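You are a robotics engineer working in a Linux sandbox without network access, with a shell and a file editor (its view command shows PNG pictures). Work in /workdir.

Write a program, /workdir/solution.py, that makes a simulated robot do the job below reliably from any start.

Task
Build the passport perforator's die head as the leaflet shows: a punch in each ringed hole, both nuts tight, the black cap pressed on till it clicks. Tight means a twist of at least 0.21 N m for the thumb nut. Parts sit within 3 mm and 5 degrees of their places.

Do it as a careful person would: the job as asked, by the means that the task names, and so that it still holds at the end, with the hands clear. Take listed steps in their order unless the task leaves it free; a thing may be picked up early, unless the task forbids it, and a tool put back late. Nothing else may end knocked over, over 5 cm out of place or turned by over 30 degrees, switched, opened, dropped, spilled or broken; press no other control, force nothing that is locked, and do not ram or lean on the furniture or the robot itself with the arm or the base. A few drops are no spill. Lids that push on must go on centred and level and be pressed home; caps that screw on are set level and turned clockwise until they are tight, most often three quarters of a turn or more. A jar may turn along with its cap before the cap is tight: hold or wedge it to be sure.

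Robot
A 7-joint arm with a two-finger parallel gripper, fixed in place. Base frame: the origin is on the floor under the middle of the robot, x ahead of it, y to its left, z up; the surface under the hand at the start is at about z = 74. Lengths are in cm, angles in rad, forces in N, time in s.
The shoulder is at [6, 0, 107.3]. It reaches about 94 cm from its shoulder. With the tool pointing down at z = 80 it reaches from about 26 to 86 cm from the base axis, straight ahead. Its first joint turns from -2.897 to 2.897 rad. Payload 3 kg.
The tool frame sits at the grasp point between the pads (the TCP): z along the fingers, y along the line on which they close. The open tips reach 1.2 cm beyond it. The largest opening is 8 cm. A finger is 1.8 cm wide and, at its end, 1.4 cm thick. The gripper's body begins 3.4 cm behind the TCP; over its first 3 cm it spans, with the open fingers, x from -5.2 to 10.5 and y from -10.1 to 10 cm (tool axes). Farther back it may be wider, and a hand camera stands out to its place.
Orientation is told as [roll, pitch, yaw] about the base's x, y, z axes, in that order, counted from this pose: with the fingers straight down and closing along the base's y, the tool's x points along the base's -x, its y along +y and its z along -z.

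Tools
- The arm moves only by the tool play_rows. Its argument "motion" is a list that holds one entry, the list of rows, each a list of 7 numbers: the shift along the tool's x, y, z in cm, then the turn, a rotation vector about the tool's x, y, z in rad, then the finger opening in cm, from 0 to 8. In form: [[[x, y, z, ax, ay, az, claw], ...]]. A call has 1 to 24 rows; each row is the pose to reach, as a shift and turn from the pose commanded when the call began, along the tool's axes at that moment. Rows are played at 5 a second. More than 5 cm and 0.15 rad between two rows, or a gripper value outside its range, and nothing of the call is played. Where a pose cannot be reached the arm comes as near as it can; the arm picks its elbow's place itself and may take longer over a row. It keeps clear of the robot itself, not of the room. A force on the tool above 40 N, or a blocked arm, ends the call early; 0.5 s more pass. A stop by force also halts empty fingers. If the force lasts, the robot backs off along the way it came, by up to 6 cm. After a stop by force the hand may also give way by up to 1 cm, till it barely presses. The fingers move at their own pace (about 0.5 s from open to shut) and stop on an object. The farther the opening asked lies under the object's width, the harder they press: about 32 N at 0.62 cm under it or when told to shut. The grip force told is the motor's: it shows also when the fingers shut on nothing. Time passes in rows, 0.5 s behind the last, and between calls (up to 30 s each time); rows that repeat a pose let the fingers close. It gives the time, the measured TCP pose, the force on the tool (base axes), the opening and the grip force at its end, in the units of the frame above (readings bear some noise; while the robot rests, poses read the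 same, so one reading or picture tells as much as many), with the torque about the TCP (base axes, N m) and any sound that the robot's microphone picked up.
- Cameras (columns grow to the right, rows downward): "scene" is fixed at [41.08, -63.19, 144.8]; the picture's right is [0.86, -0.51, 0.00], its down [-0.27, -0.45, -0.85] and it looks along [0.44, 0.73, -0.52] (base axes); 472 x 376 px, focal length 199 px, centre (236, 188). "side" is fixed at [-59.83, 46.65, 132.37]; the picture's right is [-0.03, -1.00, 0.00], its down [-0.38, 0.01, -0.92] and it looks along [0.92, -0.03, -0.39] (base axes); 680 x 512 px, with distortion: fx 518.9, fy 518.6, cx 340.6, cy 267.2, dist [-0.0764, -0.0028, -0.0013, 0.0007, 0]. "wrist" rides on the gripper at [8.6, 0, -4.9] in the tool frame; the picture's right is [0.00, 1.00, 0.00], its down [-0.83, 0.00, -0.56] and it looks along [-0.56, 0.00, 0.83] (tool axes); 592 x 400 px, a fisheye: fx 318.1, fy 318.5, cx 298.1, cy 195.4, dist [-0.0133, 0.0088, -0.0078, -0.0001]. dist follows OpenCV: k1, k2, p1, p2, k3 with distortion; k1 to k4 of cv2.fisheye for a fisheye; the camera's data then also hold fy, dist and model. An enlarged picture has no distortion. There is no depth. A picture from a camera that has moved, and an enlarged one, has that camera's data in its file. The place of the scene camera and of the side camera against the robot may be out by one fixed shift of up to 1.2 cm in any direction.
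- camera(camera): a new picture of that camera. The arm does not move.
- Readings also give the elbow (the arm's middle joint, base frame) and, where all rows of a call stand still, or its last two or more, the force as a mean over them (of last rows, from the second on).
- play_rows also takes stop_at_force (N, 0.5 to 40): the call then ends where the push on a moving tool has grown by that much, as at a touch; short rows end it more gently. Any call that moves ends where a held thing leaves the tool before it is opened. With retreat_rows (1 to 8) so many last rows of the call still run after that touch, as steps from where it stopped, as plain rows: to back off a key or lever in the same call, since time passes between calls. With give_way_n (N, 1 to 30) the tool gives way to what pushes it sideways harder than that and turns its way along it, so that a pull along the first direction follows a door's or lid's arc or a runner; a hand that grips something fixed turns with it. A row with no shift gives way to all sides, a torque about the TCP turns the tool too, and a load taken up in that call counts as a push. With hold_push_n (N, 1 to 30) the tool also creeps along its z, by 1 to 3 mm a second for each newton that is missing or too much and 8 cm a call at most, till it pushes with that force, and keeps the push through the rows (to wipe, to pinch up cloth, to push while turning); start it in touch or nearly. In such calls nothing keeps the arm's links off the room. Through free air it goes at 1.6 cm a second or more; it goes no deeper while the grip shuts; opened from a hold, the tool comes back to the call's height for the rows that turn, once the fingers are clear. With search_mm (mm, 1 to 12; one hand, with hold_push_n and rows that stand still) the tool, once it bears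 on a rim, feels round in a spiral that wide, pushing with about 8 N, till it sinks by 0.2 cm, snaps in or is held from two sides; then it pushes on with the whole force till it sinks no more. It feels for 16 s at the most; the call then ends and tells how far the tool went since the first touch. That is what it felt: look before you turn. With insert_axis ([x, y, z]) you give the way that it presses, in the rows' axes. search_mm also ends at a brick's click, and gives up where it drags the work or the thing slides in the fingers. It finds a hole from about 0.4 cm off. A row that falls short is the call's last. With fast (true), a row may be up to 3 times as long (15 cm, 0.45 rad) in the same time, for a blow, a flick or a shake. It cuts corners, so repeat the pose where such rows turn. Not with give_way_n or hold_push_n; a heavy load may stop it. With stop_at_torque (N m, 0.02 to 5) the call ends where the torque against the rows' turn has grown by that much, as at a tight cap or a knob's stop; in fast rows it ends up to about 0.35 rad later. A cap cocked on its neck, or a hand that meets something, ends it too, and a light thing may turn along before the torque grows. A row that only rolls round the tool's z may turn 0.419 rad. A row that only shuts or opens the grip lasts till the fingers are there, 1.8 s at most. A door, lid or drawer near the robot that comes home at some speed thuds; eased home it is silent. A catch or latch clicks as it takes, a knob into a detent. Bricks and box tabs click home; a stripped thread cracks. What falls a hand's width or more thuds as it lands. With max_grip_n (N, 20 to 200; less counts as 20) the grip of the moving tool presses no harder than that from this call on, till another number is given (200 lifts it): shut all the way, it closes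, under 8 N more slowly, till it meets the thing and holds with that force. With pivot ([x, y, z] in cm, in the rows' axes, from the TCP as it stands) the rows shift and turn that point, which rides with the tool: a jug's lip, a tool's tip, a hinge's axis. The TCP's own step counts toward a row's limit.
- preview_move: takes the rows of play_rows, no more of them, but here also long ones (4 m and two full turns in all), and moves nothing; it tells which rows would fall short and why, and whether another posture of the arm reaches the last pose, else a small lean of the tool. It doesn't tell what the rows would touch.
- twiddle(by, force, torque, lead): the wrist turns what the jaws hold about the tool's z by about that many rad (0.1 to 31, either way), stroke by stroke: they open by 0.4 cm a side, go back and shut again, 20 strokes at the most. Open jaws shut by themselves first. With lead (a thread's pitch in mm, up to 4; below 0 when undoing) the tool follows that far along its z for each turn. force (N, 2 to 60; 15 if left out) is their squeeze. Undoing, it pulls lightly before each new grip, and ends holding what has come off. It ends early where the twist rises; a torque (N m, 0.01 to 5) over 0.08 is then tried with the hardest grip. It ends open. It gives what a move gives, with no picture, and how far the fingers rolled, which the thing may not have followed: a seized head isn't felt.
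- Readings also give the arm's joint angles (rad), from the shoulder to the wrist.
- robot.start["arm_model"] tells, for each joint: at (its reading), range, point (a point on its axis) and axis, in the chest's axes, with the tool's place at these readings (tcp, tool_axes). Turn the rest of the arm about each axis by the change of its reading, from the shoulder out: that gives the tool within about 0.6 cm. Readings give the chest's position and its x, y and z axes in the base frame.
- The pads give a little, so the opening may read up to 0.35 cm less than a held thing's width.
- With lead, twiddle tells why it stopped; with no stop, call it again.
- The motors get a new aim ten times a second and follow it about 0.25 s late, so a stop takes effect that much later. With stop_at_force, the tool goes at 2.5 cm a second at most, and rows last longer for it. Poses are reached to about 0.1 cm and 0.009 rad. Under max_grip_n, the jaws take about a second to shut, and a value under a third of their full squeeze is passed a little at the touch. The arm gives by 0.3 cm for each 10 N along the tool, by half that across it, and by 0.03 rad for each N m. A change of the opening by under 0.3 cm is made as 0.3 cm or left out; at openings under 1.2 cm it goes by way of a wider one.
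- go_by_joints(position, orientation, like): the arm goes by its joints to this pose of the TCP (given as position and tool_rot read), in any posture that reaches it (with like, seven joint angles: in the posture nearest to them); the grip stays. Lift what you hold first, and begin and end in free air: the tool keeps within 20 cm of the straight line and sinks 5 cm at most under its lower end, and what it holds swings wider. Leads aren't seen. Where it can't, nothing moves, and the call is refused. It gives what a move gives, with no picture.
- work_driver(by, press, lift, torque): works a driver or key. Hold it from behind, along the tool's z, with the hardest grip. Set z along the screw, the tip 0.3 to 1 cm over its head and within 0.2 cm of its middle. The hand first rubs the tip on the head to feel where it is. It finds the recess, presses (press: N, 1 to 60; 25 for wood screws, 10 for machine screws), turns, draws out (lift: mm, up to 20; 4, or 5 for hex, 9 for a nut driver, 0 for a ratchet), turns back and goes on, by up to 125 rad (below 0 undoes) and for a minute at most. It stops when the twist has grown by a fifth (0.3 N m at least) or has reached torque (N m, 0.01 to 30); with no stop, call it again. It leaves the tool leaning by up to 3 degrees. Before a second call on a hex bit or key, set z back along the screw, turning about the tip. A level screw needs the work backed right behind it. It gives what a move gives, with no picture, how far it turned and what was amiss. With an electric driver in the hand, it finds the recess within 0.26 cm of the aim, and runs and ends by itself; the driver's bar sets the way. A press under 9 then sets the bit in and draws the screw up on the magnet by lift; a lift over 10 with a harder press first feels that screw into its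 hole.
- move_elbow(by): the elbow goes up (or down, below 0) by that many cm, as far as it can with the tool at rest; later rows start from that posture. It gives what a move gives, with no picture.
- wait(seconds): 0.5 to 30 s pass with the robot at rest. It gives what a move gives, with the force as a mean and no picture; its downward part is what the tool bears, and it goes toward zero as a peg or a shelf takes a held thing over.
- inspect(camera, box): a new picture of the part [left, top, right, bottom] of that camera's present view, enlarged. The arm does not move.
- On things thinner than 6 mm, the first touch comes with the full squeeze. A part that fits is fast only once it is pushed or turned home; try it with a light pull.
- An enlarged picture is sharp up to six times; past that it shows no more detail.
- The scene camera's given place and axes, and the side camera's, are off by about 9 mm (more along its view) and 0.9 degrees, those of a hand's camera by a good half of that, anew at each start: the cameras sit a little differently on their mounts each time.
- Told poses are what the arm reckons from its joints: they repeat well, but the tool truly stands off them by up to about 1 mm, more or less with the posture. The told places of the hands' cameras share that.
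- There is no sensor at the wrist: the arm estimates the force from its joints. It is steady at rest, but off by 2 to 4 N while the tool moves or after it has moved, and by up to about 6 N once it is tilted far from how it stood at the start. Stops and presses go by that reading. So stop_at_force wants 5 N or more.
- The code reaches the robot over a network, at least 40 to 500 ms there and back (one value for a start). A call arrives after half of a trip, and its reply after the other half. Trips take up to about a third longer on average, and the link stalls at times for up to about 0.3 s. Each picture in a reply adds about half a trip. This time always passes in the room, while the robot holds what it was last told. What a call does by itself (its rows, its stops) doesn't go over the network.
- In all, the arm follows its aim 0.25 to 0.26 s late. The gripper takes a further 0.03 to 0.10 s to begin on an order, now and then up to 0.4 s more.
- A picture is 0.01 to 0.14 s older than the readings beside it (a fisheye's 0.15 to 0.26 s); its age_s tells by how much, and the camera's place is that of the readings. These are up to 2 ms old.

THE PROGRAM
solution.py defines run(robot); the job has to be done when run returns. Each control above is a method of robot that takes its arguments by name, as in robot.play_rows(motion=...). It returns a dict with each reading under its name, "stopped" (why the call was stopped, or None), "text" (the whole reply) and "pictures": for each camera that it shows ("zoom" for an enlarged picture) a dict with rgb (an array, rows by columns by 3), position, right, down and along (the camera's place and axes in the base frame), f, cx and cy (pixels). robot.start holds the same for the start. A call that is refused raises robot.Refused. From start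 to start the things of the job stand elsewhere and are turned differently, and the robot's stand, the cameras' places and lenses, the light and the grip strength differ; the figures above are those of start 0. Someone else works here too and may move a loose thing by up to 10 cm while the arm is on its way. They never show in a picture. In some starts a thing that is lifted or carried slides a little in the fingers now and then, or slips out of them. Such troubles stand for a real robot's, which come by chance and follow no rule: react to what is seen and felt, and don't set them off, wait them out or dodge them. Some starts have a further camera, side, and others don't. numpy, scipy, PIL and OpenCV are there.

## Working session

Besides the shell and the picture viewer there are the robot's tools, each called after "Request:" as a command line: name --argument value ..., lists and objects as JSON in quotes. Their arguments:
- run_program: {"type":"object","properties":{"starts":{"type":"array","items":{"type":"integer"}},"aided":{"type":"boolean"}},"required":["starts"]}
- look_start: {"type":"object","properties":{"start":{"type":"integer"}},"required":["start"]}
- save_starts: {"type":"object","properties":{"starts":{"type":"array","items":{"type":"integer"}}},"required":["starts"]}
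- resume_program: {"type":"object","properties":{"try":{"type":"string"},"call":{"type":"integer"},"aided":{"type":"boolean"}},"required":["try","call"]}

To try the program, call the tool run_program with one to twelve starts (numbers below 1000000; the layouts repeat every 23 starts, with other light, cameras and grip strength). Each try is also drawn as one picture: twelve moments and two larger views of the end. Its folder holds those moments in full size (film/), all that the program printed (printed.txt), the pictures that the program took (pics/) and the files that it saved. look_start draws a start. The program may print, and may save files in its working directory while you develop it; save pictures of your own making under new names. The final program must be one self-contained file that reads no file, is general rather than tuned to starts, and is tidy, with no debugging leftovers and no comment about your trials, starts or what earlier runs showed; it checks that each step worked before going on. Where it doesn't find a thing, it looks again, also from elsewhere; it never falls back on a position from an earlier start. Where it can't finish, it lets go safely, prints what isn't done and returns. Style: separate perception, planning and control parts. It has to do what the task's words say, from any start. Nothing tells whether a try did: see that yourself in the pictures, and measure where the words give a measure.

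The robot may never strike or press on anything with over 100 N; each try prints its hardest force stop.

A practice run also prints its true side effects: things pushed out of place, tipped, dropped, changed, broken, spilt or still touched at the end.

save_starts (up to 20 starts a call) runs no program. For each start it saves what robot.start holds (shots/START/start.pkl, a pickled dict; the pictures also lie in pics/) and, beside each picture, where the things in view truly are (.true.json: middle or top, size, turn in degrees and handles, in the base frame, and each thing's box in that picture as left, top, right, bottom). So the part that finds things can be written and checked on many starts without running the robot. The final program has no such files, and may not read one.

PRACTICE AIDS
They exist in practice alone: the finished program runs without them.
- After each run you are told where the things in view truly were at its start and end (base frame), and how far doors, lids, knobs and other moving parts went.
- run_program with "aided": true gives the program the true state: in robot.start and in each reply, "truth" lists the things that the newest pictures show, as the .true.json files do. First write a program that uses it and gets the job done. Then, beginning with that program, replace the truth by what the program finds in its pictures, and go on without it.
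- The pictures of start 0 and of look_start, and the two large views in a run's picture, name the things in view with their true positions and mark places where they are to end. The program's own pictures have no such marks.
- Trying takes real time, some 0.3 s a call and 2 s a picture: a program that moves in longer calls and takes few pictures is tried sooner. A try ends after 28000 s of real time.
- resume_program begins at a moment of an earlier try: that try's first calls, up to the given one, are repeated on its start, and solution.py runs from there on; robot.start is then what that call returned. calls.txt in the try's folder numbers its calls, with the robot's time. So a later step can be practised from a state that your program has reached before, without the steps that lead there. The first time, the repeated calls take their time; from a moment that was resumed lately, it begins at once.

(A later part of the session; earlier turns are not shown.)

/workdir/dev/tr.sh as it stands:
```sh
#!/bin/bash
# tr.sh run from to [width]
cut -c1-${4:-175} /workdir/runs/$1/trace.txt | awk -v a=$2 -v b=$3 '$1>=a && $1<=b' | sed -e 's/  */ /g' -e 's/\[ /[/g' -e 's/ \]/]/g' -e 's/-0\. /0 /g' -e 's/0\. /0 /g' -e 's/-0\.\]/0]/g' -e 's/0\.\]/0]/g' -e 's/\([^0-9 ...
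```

```bash
cd /workdir && cat src/45_scene.py; cat dev/corpus.py; cat dev/wrap.py
```

```text
def find_leaflet(spots, views):
    """The leaflet, from the spots of its print, which lie in one leaning plane; or None."""
    spots = spots[(spots[:, 2] > TABLE + 2) & (spots[:, 2] < TABLE + 27) & (np.hypot(*spots[:, :2].T) < 135)]
    setback = (spots[:, 2] - TABLE) * np.tan(LEAFLET_LEAN)
    on_face, facing = np.zeros(len(spots), bool), 0.0
    for yaw in np.arange(0, 2 * np.pi, 0.01):
        depths = spots @ turn(yaw * UP)[:, 1] - setback
        close = abs(depths[:, None] - depths[::3]) < 0.5
        if close.size and close.sum(0).max() > on_face.sum():
            on_face, facing = close[:, close.sum(0).argmax()], yaw
    if on_face.sum() < 15:
        return None
    axes = turn(facing * UP)
    along, depths, _ = (spots[on_face] @ axes).T
    origin = axes @ (np.mean(np.percentile(along, (2, 98))), np.median(depths - setback[on_face]), TABLE)
    rough = Pose(origin, axes @ turn((-LEAFLET_LEAN, 0, 0)))
    return Thing(LEAFLET, Matcher(LEAFLET, views, axes=axes).fit(rough, (2.0, 0.3, 0, 0, 0, 0.015))[0])


RESTING_TILTS = {SPRING: [np.pi / 2], PUNCH: [np.pi / 2 - 0.12, np.pi], NUT: [np.pi / 2, np.pi], CAP: [np.pi / 2, np.pi]}
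PROPPED = np.array([0.25, 0.25, 0.25, 0.16, 0.16, 0.1])
TUMBLED = np.array([0.9, 0.9, 0.9, 0.1, 0.1, 0.1])
LEAST_RATING, HINT_RATING = 0.27, 0.09


def resting(shape, tilt, yaw):
    """The pose of a shape tipped over by the tilt, with its middle over the origin and its lowest point level with it."""
    axes = turn(yaw * UP) @ turn((tilt, 0, 0))
    x, y, _ = axes[:, 2] * shape.height / 2
    return Pose((-x, -y, -(shape.cloud @ axes[2]).min()), axes)


def upright_postures(shape):
    """The ways a shape may stand about, each with the edges that then show from above."""
    heights = (0, 0.8, 1.4) if shape in PLATES else (0,)
    yaws = [0] if shape.round else np.arange(0, np.pi, np.pi / 45)
    return [(Pose.level(0, 0, z, yaw), shape.top) for yaw in yaws for z in heights]


def fallen_postures(shape):
    """The ways a shape may lie or stick in its floor, in groups of like ones, each with the edges that then show from above."""
    groups = [[resting(shape, tilt, yaw) for yaw in yaws] for tilt in RESTING_TILTS.get(shape, [])
              for yaws in (np.arange(24).reshape(8, 3) * np.pi / 12 if tilt < 2 else [[0]])]
    groups += [[Pose(-SHANK * UP)]] * (shape is PUNCH)
    return [[(pose, [shape.outline(pose.inverse()(100 * UP))]) for pose in group] for group in groups]


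def tumbled(shape, views, low, high):
    """Rough poses of a plate that may lie anyhow: rolled round the line along which its colour shows from all sides."""
    spots = np.random.default_rng(0).uniform((*low, TABLE), (*high, TABLE + POST_TOP + 1), (1000, 500, 3))
    maps = [np.dstack([shape.paint(view.rgb * view.mount.balance), np.ones(view.rgb.shape[:2])]).astype(np.float32)
            * view.uncovered()[..., None] for view in views]
    found, seen = sum(sample(image, view.pixels(spots)) for image, view in zip(maps, views)).transpose(2, 0, 1)
    suit = found / (seen + 1)
    body = spots[suit > max(0.3, 0.7 * suit.max())]
    if len(body) < 10:
        return []
    body = body[np.linalg.norm(body - np.median(body, axis=0), axis=1) < 12]
    along = np.linalg.eigh(np.cov(body.T))[1][:, -1]
    middle = body.mean(0) + along * np.percentile((body - body.mean(0)) @ along, (3, 97)).mean()
    across = unit(np.cross(UP, along))
    frame = Pose(middle, np.c_[along, across, np.cross(along, across)])
    return [frame @ Pose(R=turn((roll, 0, 0))) @ Pose((0, -np.sign(roll) * aside, -0.3))
            for roll in np.linspace(-1.65, 1.65, 12) for aside in (0, 2.5)]


def usual_doubt(shape, pose):
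    """How a thing of this shape may be off a rough pose in which it rests."""
    if shape in PLATES:
        return np.array([0.4, 0.4, 0.5, 0.12, 0.12, 0.05])
    if not shape.round:
        return np.array([0.3, 0.3, 0, 0, 0, 0.03])
    flat = min(abs(pose.tilt - tilt) for tilt in [0, *RESTING_TILTS[shape]]) < 1e-3
    return np.array([0.15, 0.15, 0, 0, 0, 0.1 * (abs(pose.R[2, 2]) < 0.98)]) if flat else PROPPED / 2


def fallen_fits(matcher, rough):
    """Poses near a rough one that the views bear out, each with its support; the part may lie propped up."""
    doubt = usual_doubt(matcher.shape, rough)
    pose, support = matcher.fit(rough, doubt)
    fits = [(pose, support), matcher.best([matcher.refine(rough, doubt)])]
    if support > 0.12:
        propped, gain = matcher.fit(pose, PROPPED if matcher.shape.round else 1.8 * doubt)
        fits.append((propped, gain - 0.06))
    return fits


def odds(pose):
    """The weight of a fallen part's pose; one that shows only a punch's head suits too many pictures."""
    return 0.75 if pose.p[2] < TABLE - 1 else 1.5


def sunk(thing):
    """Whether a thing would have to reach into the table, with more than the shank of an upright punch."""
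    allowed = SHANK + 0.3 if thing.shape is PUNCH and thing.pose.tilt < 0.05 else 0.3 if thing.shape.round else 0.6
    return thing.cloud()[:, 2].min() < TABLE - allowed


def overlap(thing, other):
    """Whether two things would have to share their space."""
    points = other.pose.inverse()(thing.pose(thing.shape.core))
    inside = np.any([solid.distance(points) == 0 for solid in other.shape.solids], axis=0)
    return inside.mean() > 0.25 or np.linalg.norm(thing.middle - other.middle) < 0.9


class TableTop:
    """Where the table top is: what has its colour, and what that encloses."""

    def __init__(self, overview):
        like = (np.ptp(np.log((overview.colour + 8) / np.add(TABLE_COLOUR, 8)), axis=-1) < 0.16) & (overview.colour[..., 0] > 150)
        like = cv2.morphologyEx(like.astype(np.uint8), cv2.MORPH_OPEN, np.ones((21, 21), np.uint8))
        _, areas, sizes, _ = cv2.connectedComponentsWithStats(like)
        sizes = sizes[1:, cv2.CC_STAT_AREA]
        rows, columns = np.nonzero(np.isin(areas, 1 + np.flatnonzero(sizes > 0.08 * sizes.max())))
        hull = ConvexHull(overview.origin + np.c_[columns, rows] * overview.CELL)
        spread = np.vstack([hull.points[hull.vertices], hull.points[::47]])
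        self.cloud = np.c_[spread, np.full(len(spread), TABLE)]
        self.outline, self.low, self.high = hull.equations, hull.min_bound - 4, hull.max_bound + 4

    def inset(self, points):
        """How far the outermost of the points is inside the table's edge."""
        return -(points[..., :2] @ self.outline[:, :2].T + self.outline[:, 2]).max()


class Scene:
    """The things on the table as last seen; the stack is the shoe and the parts seated on it."""

    SEARCH_ORDER = (SHOE, BLOCK, HOLDER, BACKING_PLATE, DIE_PLATE, SPRING, CAP, REST, NUT, PUNCH)

    def __init__(self):
        self.things, self.seated, self.held, self.hints, self.table = [], [], [], {}, None

    def all(self, shape):
        return [thing for thing in self.things if thing.shape is shape]

    def loose(self, shape):
        return [thing for thing in self.all(shape) if thing not in self.seated]

    def others(self, *things):
        return [thing for thing in self.things if thing not in things]

    def lacking(self, shape):
        return shape.count - sum(thing.shape is shape for thing in self.things + self.held)

    def missing(self):
        return [shape for shape in self.SEARCH_ORDER if self.lacking(shape)]

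    def parts_missing(self):
        return [shape for shape in self.missing() if shape not in (BLOCK, REST)]

    def forget(self, thing):
        self.things, self.seated = self.others(thing), [part for part in self.seated if part is not thing]

    def take(self, thing):
        self.forget(thing)
        self.held = [thing]

    def put(self, thing):
        self.things, self.held = self.things + [thing], []

    def survey(self, views, low, high):
        """Calibrates the camera on views of the whole table and finds the things in them."""
        mount, self.things = views[0].mount, []
        spots = calibrate(mount, views)
        mount.balance = mount.balance * TABLE_COLOUR / Overview(views[::3], low, high).table_colour()
        self.table = TableTop(Overview(views, low, high))
        low, high = self.table.low, self.table.high
        self.find(views, Overview(views, low, high), (SHOE, BLOCK, SPRING, CAP))
        if self.things:
            adjust(mount, views, self.things, np.array([0.3, 0.3, 0.3, 0.005, 0.005, 0.005]))
        self.things += filter(None, [find_leaflet(spots, views)])
        self.find(views, Overview(views, low, high, self.all(LEAFLET)), self.missing())
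        self.find_anyhow(views, low, high)

    def accept(self, shape, rated):
        """Adds things of a shape that is missing, in the best possible of the rated poses; a doubtful one becomes a hint."""
        for pose, rating in sorted(rated, key=lambda pair: -pair[1]):
            thing = Thing(shape, pose)
            if rating > HINT_RATING and self.lacking(shape) and not sunk(thing) and not any(overlap(thing, t) for t in self.things):
                if rating < LEAST_RATING:
                    self.hints[shape] = thing.middle
                    return
                self.things = self.things + [thing]

    def find(self, views, overview, shapes):
        """Adds the missing things of these shapes that stand upright on the table."""
        for shape in shapes:
            self.accept(shape, self.standing(shape, views, overview))

    def find_anyhow(self, views, low, high):
        """Adds the missing things, however they stand or lie."""
        self.hints = {}
        overview = self.missing() and Overview(views, low, high, self.all(LEAFLET))
        for shape in self.missing() if self.all(SHOE) else ():
            fallen = self.fallen(shape, views, low, high) if shape in self.parts_missing() else []
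            self.accept(shape, self.standing(shape, views, overview) + fallen)

    def standing(self, shape, views, overview):
        """Rated poses of a shape upright on the table."""
        matcher = Matcher(shape, views, self.things)
        roughs = overview.candidates(shape, upright_postures(shape), self.lacking(shape) + 4, self.things, self.table)
        fits = [matcher.fit(rough, usual_doubt(shape, rough)) for rough in roughs]
        return [(pose, support * ramp(matcher.paint(pose), -0.25, 0.6)) for pose, support in fits]

    def fallen(self, shape, views, low, high):
        """Rated poses of a part however it lies, from what the known things leave unaccounted for."""
        rests = [view.without(self.things, self.table) for view in views]
        matcher, novel = Matcher(shape, views, self.things), Matcher(shape, rests, self.things)
        roughs = [pose for overview in [Overview(rests, low, high), *(self.perches(rests) if shape.round else ())]
                  for postures in [upright_postures(shape), *fallen_postures(shape)]
                  for pose in overview.candidates(shape, postures, self.lacking(shape) + 2, self.things, self.table)]
        roughs = sorted(((novel.paint(pose), pose) for pose in roughs + self.niches(shape)), key=lambda pair: -pair[0])
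        fits = [fit for paint, pose in roughs[:6 + 6 * self.lacking(shape)] if paint > 0.1 for fit in fallen_fits(matcher, pose)]
        if shape in PLATES and all(support < 0.55 for _, support in fits):
            fits += [matcher.fit(rough, TUMBLED) for rough in tumbled(shape, rests, low, high)]
        return [(pose, support * odds(pose) * ramp(novel.paint(pose), 0.15, 0.6)) for pose, support in fits]

    def perches(self, views):
        """Overviews of the faces in sight on which a part may have landed."""
        tops = [thing for thing in self.things if not thing.shape.round and thing.shape is not LEAFLET and self.in_sight(thing, views, 0.2)]
        floors = [(thing, thing.pose(UP * thing.shape.solids[0].high[2])[2]) for thing in tops]
        floors += [(thing, floor + 1.0) for thing, floor in floors if thing.shape is HOLDER and thing in self.seated]
        return [Overview(views, thing.cloud().min(0)[:2] - 4, thing.cloud().max(0)[:2] + 4, floor=floor) for thing, floor in floors]

    def niches(self, shape):
        """The poses of a part that has fallen onto a post or into a hole of the stack."""
        return [seat.pose(base) for seat in NICHES for base in self.stack() if seat.shape is shape and base.shape is seat.base]

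    def revise(self, views, centre, radius):
        """Checks the things round a place against new views, and looks there for those that are missing."""
        middle = np.clip(centre[:2], self.table.low, self.table.high)
        low, high = np.maximum(middle - radius - 14, self.table.low), np.minimum(middle + radius + 14, self.table.high)
        if np.linalg.norm((self.stack()[0].pose.p - centre)[:2]) < radius + 5 and not self.track_stack(views):
            self.find_stack(views, low, high)
        self.check_top(views)
        for thing in self.near(centre, radius):
            if self.in_sight(thing, views) and not self.track(thing, views, usual_doubt(thing.shape, thing.pose) / 2):
                self.forget(thing)
        self.find_anyhow(views, low, high)

    def find_stack(self, views, low, high):
        """Looks for a stack that was moved, by its uppermost plate."""
        top = [thing for thing in self.stack() if not thing.shape.round][-1]
        others = self.others(*self.stack())
        overview = Overview(views, low, high, self.all(LEAFLET), top.pose.p[2])
        below = top.pose.inverse() @ self.stack()[0].pose
        roughs = [Pose((*pose.p[:2], top.pose.p[2]), pose.R) @ Pose.level(0, 0, 0, yaw) @ below for yaw in (0, np.pi)
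                  for pose in overview.candidates(top.shape, upright_postures(top.shape), 4, others, self.table)]
        matcher = Matcher(Group(self.stack()), views, others)
        for pose, rating in sorted((matcher.fit(rough, usual_doubt(SHOE, rough)) for rough in roughs), key=lambda fit: fit[1]):
            if rating > LEAST_RATING:
                self.move_stack(self.stack()[0], pose)

    def near(self, centre, radius):
        """The things round a place that stand by themselves."""
        return [thing for thing in self.others(*self.stack()) if thing.shape is not LEAFLET
                and np.linalg.norm((thing.middle - centre)[:2]) < radius + thing.shape.radius / 2]

    def in_sight(self, thing, views, share=0.55):
        return any(s.share > share for s in Matcher(thing.shape, views, self.others(thing)).sightings(thing.pose))

    def still_there(self, thing, views):
        """Whether the views show a thing near its place, which is left as it is."""
        return Matcher(thing.shape, views, self.others(thing)).fit(thing.pose, usual_doubt(thing.shape, thing.pose) / 2)[1] > 0.15

    def locate(self, thing, views, doubt):
        """Where the views show a thing; None if they don't show it near its place."""
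        pose, rating = Matcher(thing.shape, views, self.others(thing)).fit(thing.pose, doubt)
        return pose if rating > LEAST_RATING else None

    def track(self, thing, views, doubt):
        """Sets a thing to where the views show it; False if they don't."""
        pose = self.locate(thing, views, doubt)
        thing.pose = pose or thing.pose
        return pose is not None

    def stack(self):
        return self.all(SHOE) + self.seated

    def top(self):
        """The uppermost parts of the stack."""
        return [part for part in self.seated if part.shape is self.seated[-1].shape]

    def occupant(self, seat):
        """The part in a seat, or None; one that has fallen into it counts as seated from now on."""
        part = next((thing for thing in self.things if any(seat.holds(thing, base) for base in self.stack())), None)
        if part and part not in self.seated:
            self.seated.append(part)
        return part

    def check_top(self, views):
        """Forgets those of the stack's uppermost parts that the views show to be gone; False if there are any."""
        def gone(part):
            if part.shape is not PUNCH:
                return self.in_sight(part, views, 0.25) and not self.still_there(part, views)
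            _, empty = Matcher(EMPTY_HOLE, views, self.others(part)).fit(part.pose.raised(SHANK), (0.04, 0.04, 0, 0, 0, 0))
            _, filled = Matcher(PUNCH, views, self.others(part)).fit(part.pose, (0.04, 0.04, 0.03, 0, 0, 0))
            return empty > max(filled, 0.1) + 0.14

        lost = list(filter(gone, self.top()))
        for part in lost:
            self.forget(part)
        return not lost

    def move_stack(self, base, pose):
        """Sets one part of the stack to a pose and takes the rest along."""
        shift = pose @ base.pose.inverse()
        for thing in self.stack():
            thing.pose = (shift @ thing.pose).squared()

    def track_stack(self, views, base=None):
        """Sets the stack to where the views show it, and then more closely by one of its parts."""
        shoe = self.stack()[0]
        level = Pose.level(*shoe.pose.p[:2], TABLE, shoe.pose.yaw)
        matcher = Matcher(Group(self.stack()), views, self.others(*self.stack()))
        pose, rating = matcher.fit(level, (0.2, 0.2, 0.07, 0.002, 0.002, 0.015))
        if rating < LEAST_RATING:
            return False
        self.move_stack(shoe, pose)
        if base:
            matcher = Matcher(base.shape, views, self.others(base))
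            self.move_stack(base, matcher.refine(base.pose, (0.04, 0.04, 0.03, 0.001, 0.001, 0.003), (0.08, 0.04)))
        return True
"revise states of earlier tries as offline cases"
from lib import *
_L={}
def log(run):
    if run not in _L: _L.clear(); _L[run]=rec.load('/workdir/runs/'+run)
    return _L[run]
def states(run,kind='revise'): return [s for s in rec.load('/workdir/runs/'+run,'states.pkl') if s['kind']==kind]
def rebuild(run,S):
    L=log(run); m=Mount(toolpose(L[0][2]),rec.unpack(L[1][2])['pictures']['wrist']); m.pose=Pose(*S['mount'][:2]); m.balance=S['mount'][2]
    sc=Scene(); sc.things=load_things(S['things']); sc.seated=[sc.things[i] for i in S['seated']]; sc.table=TableTop.__new__(TableTop); vars(sc.table).update(S['table'])
    if 'cloud' not in S['table']:
        g=np.stack(np.meshgrid(*[np.arange(a,b,.4) for a,b in zip(sc.table.low,sc.table.high)]),-1).reshape(-1,2); g=g[(g@sc.table.outline[:,:2].T+sc.table.outline[:,2]).max(1)<0]; g=np.vstack([g[ConvexHull(g).vertices],g[::11]]); sc.table.cloud=np.c_[g,np.full(len(g),TABLE)]
    load=None
    if S['load']: t,p,R,w=S['load']; load=Load(load_things([t])[0],Pose(p,R),w); sc.held=[load.thing]
    V=[]; T=[]
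    for c in S.get('views',[]):
        last=[r for n,kw,r,t in L[:c] if 'position' in r][-1]; V.append(View(list(rec.unpack(L[c][2])['pictures'].values())[0],toolpose(last),last['finger_gap'],m,load))
        for x in L[c][2].get('truth') or []:
            if not any(y['name']==x['name'] and np.linalg.norm(np.subtract(y['centre'],x['centre']))<.3 for y in T): T.append(x)
    return sc,V,T,m
def unknown(sc,T):
    "true things that the scene doesn't have"
    return [x for x in T if x['name'] in NAME and NAME[x['name']] is not SHOE and not any(np.linalg.norm(t.middle-x['centre'])<.6 for t in sc.all(NAME[x['name']]))]

# ---------------- dev wrapper (not part of the final program) ----------------
import sys as _sys, time as _time, traceback as _tb, pickle as _pk, json as _js, os as _os
_sys.path.insert(0,'/workdir/dev')
import rec as _rec
np.set_printoptions(precision=2,suppress=True,linewidth=250)
cv2.setNumThreads(1)
_C=_js.load(open('/workdir/dev/cfg.json')); _C={**_C,**_C.get(_os.getcwd().split('start')[-1],{})}; _rng=np.random.default_rng(abs(hash(_os.getcwd()))%2**31)
_T=open('trace.txt','w'); _S={'r':None,'t':0,'depth':0,'fits':open('fits.pkl','wb'),'states':open('states.pkl','wb'),'drop':None,'prints':0,'drops':0}
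_N={'stack':'die shoe','punch':'die punch','spring':'urethane spring','cap':'strike cap','plate rest':'die plate rest'}
_SH={s.name:s for s in (SHOE,BLOCK,REST,LEAFLET,*PLATES,SPRING,NUT,CAP,PUNCH)}
def _f(x):
    if isinstance(x,Pose): return '%s/%s'%(x.p,np.array(hand_angles(x.R)) if x.R[2,2]<-.3 else turn_vector(x.R))
    if isinstance(x,Thing): return '%s@%s'%(x.shape.name,x.pose.p)+('T%.2f'%x.pose.tilt if x.pose.tilt>.05 else '')
    if isinstance(x,Seat): return '%s%s'%(x.shape.name,np.array(x.place))
    if isinstance(x,Placing): return 'drop %.2f %s'%(x.drop,_f(x.goal))
    if isinstance(x,Grasp): return 'w%.1f %s'%(x.width,_f(x.tool))
    if isinstance(x,float): return '%.2f'%x
    if isinstance(x,list): return '%dv'%len(x) if x and isinstance(x[0],View) else ''
    if callable(x): return '.'
    return str(x)[:60]
def _log(*a): print('%4d %6.1f'%(_S['r'].n,_S['r'].time),' '*_S['depth'],*a,file=_T,flush=True)
def _wrap(cls,name,pre=True,post=None):
    f=getattr(cls,name)
    def g(self,*a,**k):
        if pre: _log('>',name,*map(_f,a))
        _S['depth']+=1
        try: r=f(self,*a,**k)
        except Mishap as e:
            if not getattr(e,'seen',0): e.seen=1; _log('MISHAP',*e.args)
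            raise
        finally: _S['depth']-=1
        if post: post(self,r,*a,**k)
        return r
    setattr(cls,name,g)
def _truth(shape,pose):
    mid=pose(UP*(4.5 if shape.height>8 else shape.height/2))
    c=[mid-x['centre'] for x in (_S['r'].truth or []) if x['name']==_N.get(shape.name,shape.name)]
    return min(c,key=np.linalg.norm) if c else ''
_fit=Matcher.fit
def _fit2(self,pose,doubt):
    p,r=_fit(self,pose,doubt); f=_sys._getframe(1); caller=f.f_code.co_name
    if caller=='<listcomp>': caller=f.f_back.f_code.co_name
    if caller in('locate','still_there','track_stack','track_load'):
        _log({'still_there':'chk','track_load':'load'}.get(caller,'fit'),self.shape.name,'%.2f'%r,'d',p.p-pose.p,turn_vector(p.R@pose.R.T),'err',_truth(self.shape,p))
        _pk.dump(dict(n=_S['r'].n,caller=caller,shape=self.shape.name,views=[v.n for v in self.views],prior=(pose.p,pose.R),pose=(p.p,p.R),doubt=doubt,axes=self.axes,rating=r,others=[(t.shape.name,t.pose.p,t.pose.R) for t in self.others],mount=(self.views[0].mount.pose.p,self.views[0].mount.pose.R,self.views[0].mount.balance)),_S['fits']); _S['fits'].flush()
    return p,r
Matcher.fit=_fit2
_vi=View.__init__
def _vi2(self,*a): _vi(self,*a); self.n=_S['r'].n
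View.__init__=_vi2
def _tt(t): return (t.shape.name,t.pose.p,t.pose.R)
def _dump(kind,**k):
    j=_S['job']; sc=j.scene; m=j.eye.mount; L=j.arm.load
    _pk.dump(dict(k,kind=kind,n=_S['r'].n,things=[_tt(t) for t in sc.things],seated=[sc.things.index(t) for t in sc.seated],table=sc.table and dict(vars(sc.table)),mount=(m.pose.p,m.pose.R,m.balance),
        load=L and (_tt(L.thing),L.grip.p,L.grip.R,L.width),claw=j.arm.claw,aim=(j.arm.aim.p,j.arm.aim.R),middle=j.hand.middle_bearing,step=_S.get('step',0)),_S['states']); _S['states'].flush()
_rv=Scene.revise
def _rv2(self,views,centre,radius):
    _dump('revise',views=[v.n for v in views],centre=centre,radius=radius); old=list(self.things); _rv(self,views,centre,radius)
    _log('revised: gone',*[_f(t) for t in old if t not in self.things],'| new',*['%s err %s'%(_f(t),_truth(t.shape,t.pose)) for t in self.things if t not in old],'| missing',[s.name for s in self.missing()])
    for s in self.parts_missing(): _log('   truth',[(x['centre'],x['tilt']) for x in (_S['r'].truth or []) if x['name']==_N.get(s.name,s.name) and not any(np.linalg.norm(t.middle-x['centre'])<.6 for t in self.all(s))])
Scene.revise=_rv2
def _scene(self,r,*a,**k): _log('scene',len(self.things),'missing',[s.name for s in self.missing()],*[_f(t) for t in self.things])
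def _arm_drop(s,r,thing,*a,**k):
    if r and _rng.random()<_C.get('drop',{}).get(thing.shape.name,0) and _S['drops']<_C.get('most',99) and _S.get('last')!=_S['step']: _S['drop']=_rng.uniform(*_C.get('range',(0,1.2)))
_play=Arm.play
def _play2(self,path,claw=None,**k):
    if _S['drop'] is not None and self.load and _sys._getframe(1).f_code.co_name=='go':
        u,_S['drop']=_S['drop'],None; _S['drops']+=1; _S['last']=_S['step']; n=min(len(path)-1,int(u*len(path))); a=max(0,n-12)
        if a: _play(self,path[:a])
        P=(path+[path[-1]]*4)[a:n+3]; steps=[self.aim.inverse()@p for p in P]
        self.read(self.robot.play_rows(motion=[[np.r_[s.p,turn_vector(s.R),0 if i<n-a else self.load.width+1.2].tolist() for i,s in enumerate(steps)]])); self.aim=self.pose
        _log('DROP',self.load.thing.shape.name,'u %.2f'%u,_f(path[n])); self.read(self.robot.play_rows(motion=[[[0]*7]])); raise Mishap('dropped on purpose')
    return _play(self,path,claw,**k)
Arm.play=_play2
for _n in('fill','run_down','tighten','press_cap','confirm','insert','strokes','make_room'): _wrap(Job,_n)
_wrap(Scene,'check_top',pre=False,post=lambda s,r,*a:r or _log('EMPTY SEAT'))
_wrap(Job,'sight',post=lambda s,r,*a:_log('=',_f(r),'grip',_f(s.arm.load.grip)))
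_wrap(Job,'gauge',pre=False,post=lambda s,r,*a:_log('gauge %.2f'%r))
_wrap(Job,'fetch',pre=False); _wrap(Handler,'pick',post=_arm_drop)
for _n in('take','drag_free','set_aside','recover','look_round','release','search_table','follow_hint'): _wrap(Handler,_n)
_wrap(Handler,'go',pre=False,post=lambda s,r,*a:_log('went',_f(s.arm.pose),'e',s.arm.pose.p-a[0].p,'q',np.array(s.arm.joints)[[2,3,4,6]]))
_wrap(Scene,'survey',pre=False,post=_scene); _wrap(Scene,'find_stack')
_wrap(Arm,'feel',pre=False,post=lambda s,r,*a:_log('feel e',s.pose.p-a[0].p,(s.stopped or '')[:50]))
_wrap(Arm,'line_up',pre=False,post=lambda s,r,*a:_log('lined',s.pose.p-a[0].p,turn_vector(s.pose.R@a[0].R.T)*10))
_wrap(Arm,'swing',pre=False,post=lambda s,r,*a:_log('swung') if _S['r'].n>45 else 0)
_wrap(Scene,'move_stack',pre=False,post=lambda s,r,*a:_log('stack',a[0].shape.name,a[1].p,'%.3f'%a[1].yaw,'err',_truth(a[0].shape,a[1])))
_wrap(Arm,'wipe',post=lambda s,r,*a:_log('wiped',_f(s.pose),s.stopped)); _wrap(Arm,'wiggle'); _wrap(Arm,'set_fingers',pre=False,post=lambda s,r,*a:_log('fingers',a[0],s.gap))
_wrap(Arm,'twiddle',pre=False,post=lambda s,r,*a,**k:_log('twiddle',s.stopped))
_rc=Handler.recover
def _rc2(self,place): _dump('recover',place=place); _S['drop']=None; return _rc(self,place)
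Handler.recover=_rc2
_ps=Job.persist
def _steal(j):
    sc=j.scene; things,seated=list(sc.things),list(sc.seated); p=sc.top(); p=p[_rng.integers(len(p))]; keep=p.pose
    try:
        if j.hand.pick(p,lambda L:0):
            to=j.base(HOLDER).pose((_rng.uniform(-4,4),_rng.uniform(-1,1),0))-keep.p; _S['drop']=None
            j.arm.move(j.arm.aim.shifted((to[0],to[1],-1.6))); j.arm.load=None; j.arm.set_fingers(3.0); j.arm.move(j.arm.aim.raised(5)); _log('DROP stolen punch')
    except Mishap: j.arm.load=None; j.arm.set_fingers(3.0); j.arm.move(j.arm.aim.raised(5)); _log('DROP stolen punch slipped')
    p.pose=keep; sc.things,sc.seated,sc.held=things,seated,[]
def _cycles(j,count):
    import re
    A=j.arm; res={}; keep=ROUND_GRIPS[BACKING_PLATE]; rel=j.hand.release; seat=SEATS[12]; mode=[None]
    def release(rise):
        if mode[0] and A.load.thing.shape is BACKING_PLATE and A.aim.p[2]>TABLE+7:
            if mode[0]=='rest': A.play([A.aim.raised(z) for z in (-.08,-.16,-.16)])
            w=A.load.width; A.play([A.aim],w+1); s=A.stopped; res.setdefault(mode[0]+('' if (w>3)==(mode[0]=='flat') else '?'),[]).append(int(re.search(r'at (\d+) N',s)[1]) if s else 0); _log('RELEASED',mode[0],s)
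        rel(rise)
    j.hand.release=release
    for k in range(count):
        kind=('flat','shank','rest')[k%3]; mode[0]=None; ROUND_GRIPS[BACKING_PLATE]=keep; P=j.base(BACKING_PLATE)
        try:
            if j.hand.pick(P,j.hand.stowing_cost(P)): j.hand.set_aside()
        except Mishap as m: j.hand.recover(m.place)
        if kind=='flat': ROUND_GRIPS.pop(BACKING_PLATE)
        mode[0]=kind
        try: _ps(j,partial(j.fill,seat))
        except Mishap: break
    for k,v in res.items(): print(k,v)
def _ps2(self,step):
    if _C.get('cycles') and _S.get('step',0)==14: _cycles(self,_C['cycles']); raise Mishap('dev stop')
    if _S.get('step',0)>=_C.get('stop',99): raise Mishap('dev stop')
    if _S.get('step',0) in _C.get('steal',()): _steal(self)
    _dump('step')
    try: _ps(self,step)
    except Mishap: raise
    except Exception: print(_tb.format_exc()[-900:]); raise
    _S['step']=_S.get('step',0)+1
Job.persist=_ps2
def _restore(j,st):
    sc=j.scene; T=lambda n,p,R:Thing(_SH[n],Pose(p,R)); sc.things=[T(*t) for t in st['things']]; sc.seated=[sc.things[i] for i in st['seated']]
    sc.table=TableTop.__new__(TableTop); vars(sc.table).update(st['table']); m=j.eye.mount; m.pose=Pose(*st['mount'][:2]); m.balance=st['mount'][2]
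    j.arm.claw=st['claw']; j.arm.aim=Pose(*st['aim']); j.hand.middle_bearing=st['middle']; _S['step']=st['step']; rest=j.steps()[st['step']:]; j.steps=lambda:rest
    if st['load']: t,p,R,w=st['load']; j.arm.load=Load(T(*t),Pose(p,R),w); sc.held=[j.arm.load.thing]
    if st['kind']=='recover': j.hand.recover(st['place'])
def run(robot):
    _S['r']=r=_rec.Rec(robot); t=_time.time(); c=_time.process_time()
    try:
        st=None
        if _C.get('resume'):
            d='/workdir/runs/'+_C['resume']; st=[s for s in _rec.load(d,'states.pkl') if s['n']==_C['call'] and s['kind']!='revise'][0]
            r.start={**_pk.load(open(d+'/log.pkl','rb'))[2],**{k:v for k,v in r.start.items() if k!='arm_model'}}
        _S['job']=j=Job(r)
        if st: _restore(j,st)
        j.run()
    except Exception: print(_tb.format_exc()[-900:])
    print('calls %d sim %.0f real %.0f cpu %.0f drops %d'%(r.n,r.time,_time.time()-t,_time.process_time()-c,_S['drops']),'MB',__import__('resource').getrusage(0).ru_maxrss//1024)
```

```bash
cd /workdir && export OMP_NUM_THREADS=1 OPENBLAS_NUM_THREADS=1 && cat dev/ed.py dev/slips.py dev/sum.sh; ls runs | cut -c1-3 | uniq -c | tr '\n' ' '; echo; grep -l "slipped out" runs/*/trace.txt | wc -l; python tmp/u6.py 036_start58:282 2>&1 | tail -5; ls runs | grep 036
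```

```text
def sub(p,*pairs):
    p='/workdir/'+p; s=open(p).read()
    for a,b in pairs:
        assert s.count(a)==1,(p,a,s.count(a))
        s=s.replace(a,b)
    open(p,'w').write(s)
def between(p,a,b,new):
    "replaces from the start of a up to (not including) b; b=None: to the end"
    p='/workdir/'+p; s=open(p).read(); assert s.count(a)==1,(p,a,s.count(a)); i=s.index(a); j=len(s) if b is None else s.index(b,i+1)
    open(p,'w').write(s[:i]+new+s[j:])
"slips.py prefix...: where held things left the tool"
import sys; sys.path.insert(0,'/workdir/dev')
import rec,glob,numpy as np
np.set_printoptions(precision=1,suppress=True,linewidth=200)
for p in sys.argv[1:]:
  for d in sorted(glob.glob('/workdir/runs/'+p+'*')):
    try: L=rec.load(d)
    except FileNotFoundError: continue
    g=None; k=0
    for i,(n,kw,r,t) in enumerate(L):
        if 'position' not in r: continue
        if n=='play_rows' and len(kw['motion'][0])==1 and kw['motion'][0][0][6]==0 and r['finger_gap']>.5: g=(i,r['time'],np.array(r['position']),r['finger_gap']); k+=1
        if 'left the tool' in (r.get('stopped') or '') and g: print(d[-11:],'pick',k,'call',i,'gap',g[3],'dt %.1f'%(r['time']-g[1]),'from',g[2],'at',np.array(r['position']),'dist %.1f'%np.linalg.norm(np.array(r['position'])-g[2]))
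#!/bin/bash
# sum.sh prefix [width]: the notable lines of each try
for r in /workdir/runs/$1*; do echo "== $(basename $r) $(tail -n2 $r/printed.txt | cut -c1-110 | tr '\n' ' ')"; grep -E "MISHAP|DROP|EMPTY|make_room|revised|truth \[|set_aside|search_table|find_stack" $r/trace.txt | grep -v "on purpose" | sed -e 's/  */ /g' -e 's/\[ /[/g' -e 's/ \]/]/g' -e 's/ | missing \[\]//' -e 's/revised: gone | //' -e 's/^ *\([0-9]*\) [0-9.]* /\1 /' | cut -c1-${2:-170} | head -n ${3:-14}; done
      1 002       1 004       1 005       1 006       1 007       1 008       1 009       1 010       1 011       1 012       1 013       1 014       8 015      12 016       3 017       2 018       1 019       6 020       8 021       2 022      10 023      10 024       1 025       1 026       1 027       1 028       1 029      10 030      10 031      10 032       4 033       5 034      10 035      10 036 
23
036_start58:282 in leaflet frame [16.66  -1.864  0.528] [-0.967 -0.225  0.12 ] shoe [ 6.578 -8.789 -0.037] -0.21 block [array([25.793, -7.893,  1.2  ])]
Counter({(True, np.False_, np.False_): 867, 'low': 705, (True, np.False_, np.True_): 269, (False, np.False_, np.False_): 47, (True, np.True_, np.False_): 21, (False, np.False_, np.True_): 9})
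Counter()
036_start50
036_start51
036_start52
036_start53
036_start54
036_start55
036_start56
036_start57
036_start58
036_start59
```

```bash
cd /workdir && export OMP_NUM_THREADS=1 OPENBLAS_NUM_THREADS=1 && python dev/slips.py 015 016 02 03 2>&1 | cut -c1-150; cat tmp/u3.py; dev/tr.sh 036_start58 255 300 200 | head -40
```

```text
020_start15 pick 1 call 48 gap 5.58 dt 4.8 from [20.2 41.3 75.5] at [51.8 37.1 87.8] dist 34.1
020_start15 pick 5 call 118 gap 1.9 dt 6.6 from [50.2 16.  76.3] at [43.3 40.5 87.2] dist 27.7
021_start18 pick 8 call 135 gap 1.22 dt 1.3 from [82.1 14.4 77.7] at [82.1 14.4 83.6] dist 5.9
021_start19 pick 13 call 233 gap 1.22 dt 1.6 from [33.3 28.5 77.7] at [33.2 28.3 83.7] dist 6.0
023_start21 pick 2 call 76 gap 5.58 dt 4.9 from [11.2 44.5 75.4] at [34.8 50.7 88. ] dist 27.5
/023_start9 pick 6 call 138 gap 1.8 dt 1.3 from [62.2 27.1 75.8] at [62.1 27.  81.7] dist 5.9
024_start10 pick 8 call 162 gap 1.17 dt 3.5 from [73.6  4.  78.1] at [66.  12.7 87.6] dist 14.9
024_start10 pick 14 call 266 gap 3.69 dt 1.3 from [64.6 15.2 75.5] at [64.6 15.3 81.4] dist 5.9
024_start15 pick 14 call 289 gap 1.16 dt 3.8 from [53.1 19.9 75.7] at [52.6 21.7 90.3] dist 14.7
030_start32 pick 1 call 44 gap 5.59 dt 1.7 from [30.5 80.6 76.6] at [30.6 80.6 82.9] dist 6.2
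030_start34 pick 3 call 85 gap 1.82 dt 5.7 from [71.7 23.9 76.3] at [36.3 58.2 89. ] dist 50.8
030_start35 pick 5 call 113 gap 1.2 dt 4.0 from [74.4 29.4 77.8] at [65.9 35.3 94.2] dist 19.5
030_start38 pick 11 call 200 gap 1.19 dt 2.7 from [68.   9.6 77.7] at [68.   9.5 90.2] dist 12.5
031_start34 pick 7 call 146 gap 1.17 dt 1.2 from [54.8 50.4 77.7] at [54.8 50.4 83.8] dist 6.1
031_start34 pick 12 call 230 gap 1.2 dt 2.9 from [49.3 35.3 77.8] at [47.2 43.2 87.3] dist 12.5
031_start34 pick 16 call 298 gap 2.71 dt 1.1 from [53.8 45.  75.5] at [53.8 45.  81.5] dist 6.0
031_start35 pick 17 call 284 gap 2.76 dt 3.0 from [46.9 14.7 75.4] at [47.4 17.9 88. ] dist 13.0
031_start38 pick 13 call 250 gap 1.17 dt 3.1 from [52.1 17.9 77.8] at [49.6 25.8 87.2] dist 12.5
031_start38 pick 16 call 306 gap 1.57 dt 9.2 from [35.8 67.8 77.2] at [38.3 26.9 84.2] dist 41.6
031_start38 pick 21 call 402 gap 2.72 dt 1.6 from [ 80.9 -11.3  75.4] at [ 80.9 -11.3  81.5] dist 6.1
032_start41 pick 15 call 269 gap 2.7 dt 1.3 from [74.4  8.8 75.5] at [74.3  8.8 81.4] dist 6.0
032_start43 pick 16 call 272 gap 2.73 dt 1.6 from [92.  14.4 75.8] at [92.  14.3 81.8] dist 6.1
032_start43 pick 22 call 356 gap 2.73 dt 1.6 from [71.8  5.4 75.6] at [71.7  5.4 81.6] dist 6.1
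032_start43 pick 26 call 410 gap 2.73 dt 1.3 from [71.7  6.1 75.5] at [71.6  6.1 81.6] dist 6.0
034_start34 pick 7 call 152 gap 1.17 dt 3.4 from [54.8 50.4 77.7] at [50.9 51.9 90.2] dist 13.2
034_start34 pick 21 call 537 gap 1.56 dt 1.2 from [35.6 45.2 76.1] at [35.6 45.3 81.7] dist 5.6
034_start34 pick 26 call 639 gap 5.59 dt 3.8 from [40.6 43.4 86.5] at [61.  19.4 81.6] dist 31.9
034_start34 pick 27 call 657 gap 5.57 dt 5.4 from [58.3 20.  75.3] at [46.4 62.4 87.9] dist 45.8
034_start43 pick 2 call 66 gap 1.91 dt 1.5 from [53.6  6.2 76.2] at [53.6  6.2 82.3] dist 6.1
034_start43 pick 18 call 319 gap 1.54 dt 3.8 from [47.9 44.  83.2] at [37.8 33.3 88.8] dist 15.8
034_start43 pick 22 call 380 gap 1.56 dt 1.2 from [47.9 44.  83.1] at [47.8 44.  89. ] dist 5.9
034_start43 pick 24 call 409 gap 1.56 dt 3.4 from [37.7 33.4 76.2] at [44.1 39.5 86.7] dist 13.7
034_start43 pick 36 call 588 gap 1.54 dt 4.1 from [47.7 44.1 83.3] at [37.7 33.4 86.7] dist 15.1
/034_start9 pick 4 call 97 gap 1.93 dt 3.8 from [56.7 35.7 76.3] at [55.4 45.2 86.9] dist 14.3
/034_start9 pick 15 call 285 gap 1.2 dt 4.2 from [45.  33.3 77.7] at [48.8 56.4 85.2] dist 24.6
035_start11 pick 10 call 180 gap 1.16 dt 4.1 from [68.2 16.5 77.7] at [57.7 37.8 90.2] dist 26.8
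035_start12 pick 14 call 356 gap 1.16 dt 3.4 from [22.5 25.1 77.8] at [27.  31.9 87.3] dist 12.5
035_start32 pick 5 call 123 gap 5.59 dt 1.6 from [42.  53.4 75.3] at [42.1 53.3 81.3] dist 6.1
036_start51 pick 1 call 45 gap 5.59 dt 2.7 from [27.5 36.9 75.4] at [27.6 36.8 88.1] dist 12.7
036_start52 pick 8 call 150 gap 1.19 dt 4.8 from [71.5 15.9 78.2] at [50.7 41.3 87.7] dist 34.1
036_start52 pick 79 call 1034 gap 1.2 dt 6.2 from [51.2 42.4 75.5] at [51.2 42.4 81.4] dist 5.9
036_start55 pick 9 call 180 gap 1.16 dt 1.5 from [60.  18.7 78.1] at [60.  18.8 84.1] dist 6.0
036_start58 pick 6 call 158 gap 1.17 dt 4.4 from [70.4 37.  77.8] at [55.5 38.3 94.3] dist 22.3
"crops round a point: RUN:n:x,y,z ..."
import sys; sys.path.insert(0,'/workdir/dev')
from corpus import *
ims=[]
for a in sys.argv[1:]:
    run,n,c=a.split(':'); c=np.array([float(x) for x in c.split(',')]); S=next(s for s in states(run) if s['n']==int(n)); sc,V,T,m=rebuild(run,S)
    K=sorted(range(len(V)),key=lambda k:np.linalg.norm(V[k].camera.p-c)+99*(not V[k].shows(c[None])[0]))[:4]
    for k in K: ims.append(draw(V[k],[],1.5,(c,75)))
    print(a,[(bool(V[k].shows(c[None])[0]),[t.shape.name for t in sc.things if t.hides(c[None],V[k].camera.p)[0]]) for k in K], 'leaflet frame',[t.pose.inverse()(c).round(1) for t in sc.all(LEAFLET)],'table inset %.1f'%sc.table.inset(c))
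mont(ims,'/workdir/tmp/a.png',4,1)
 255 555.9 > confirm punch[2.1 0 -1.8] punch@[38.64 47.55 78.18]
 256 555.9 fit stack .67 d [.02 .05 -.04] [0 0 0] err 
 256 555.9 stack die shoe [39.63 45.74 73.96] 2.080 err 
 256 555.9 fit punch .48 d [-.03 -.01 .03] [0 -.01 0] err 
 256 555.9 > fill punch[4.2 -1.8 -1.8]
 256 555.9 > pick punch@[53.03 41.55 74.3]T1.45 .
 256 555.9 > pick punch@[22.23 24.95 74.] .
 257 568.9 went [22.32 24.97 83.7]/[.26 .26 0] e [-.01 0 .01] q [.09 2.9 .34 .39]
 258 568.9 fit punch .65 d [-.02 -.05 0] [0 0 0] err 
 258 568.9 > take punch@[22.21 24.9 74.] w1.3 [22.31 24.92 77.69]/[.26 .26 0]
 260 581.3 feel e [-.03 .05 -.02] 
 261 582.4 fingers .0 1.17
 262 583.9 > sight punch[4.2 -1.8 -1.8]
 263 588.7 went [39.26 50.25 85.13]/[-1.15 .26 0] e [.03 .01 0] q [-.04 2.1 .51 1.68]
 265 588.7 load punch .70 d [.02 -.08 -.04] [-.01 0 0] err 
 265 588.7 load punch .70 d [.04 -.01 -.02] [0 .01 0] err 
 265 588.7 load punch .70 d [.04 -.12 -.06] [-.01 0 0] err 
 265 588.7 fit stack .71 d [.02 .01 .06] [0 0 0] err 
 265 588.7 stack die shoe [39.65 45.75 74.06] 2.078 err 
 265 588.7 stack punch holder [39.63 45.74 78.95] 2.076 err 
 265 588.7 = drop 1.05 [39.18 50.29 77.15]/[0 0 -1.41] grip [-.95 -.01 3.58]/[.26 -.26 -.06]
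 265 588.7 > insert punch[4.2 -1.8 -1.8] drop 1.05 [39.18 50.29 77.15]/[0 0 -1.41]
 269 594.9 lined [-.04 -.02 .15] [.01 .02 -.03]
 270 597.9 feel e [-.03 .06 -.02] 
 270 597.9 > release 4.00
 271 599.0 fingers 2.3 2.28
 272 600.3 > confirm punch[4.2 -1.8 -1.8] punch@[39.13 50.34 78.18]
 273 600.3 fit stack .69 d [.03 .03 -.05] [0 0 0] err 
 273 600.3 stack die shoe [39.67 45.76 73.95] 2.080 err 
 273 600.3 fit punch .51 d [0 0 -.07] [0 0 0] err 
 273 600.3 > fill punch[4.2 1.8 -1.8]
 273 600.3 > pick punch@[53.03 41.55 74.3]T1.45 .
 273 600.3 > pick punch@[53.03 41.55 74.3]T1.45 .
 273 600.3 MISHAP the punch can't be grasped
 273 600.3 > recover [51.51 42.68 74.53]
 274 603.2 > look_round [51.51 42.68 74.53]
 275 605.8 went [49.72 44.07 93.68]/[-.64 .24 0] e [-.04 .07 -.01] q [-.09 1.89 .34 1.16]
 277 610.1 went [48.6 39.9 93.38]/[.75 .15 0] e [.04 -.01 0] q [0 1.95 0 0]
 279 614.4 went [53.39 40.24 93.57]/[2.25 .2 0] e [-.1 -.01 .01] q [.15 1.91 -.33 -1.29]
 281 619.0 went [50.25 41.81 93.83]/[-2.53 .45 0] e [.01 .03 .07] q [.31 2.27 -.58 -2.53]
```

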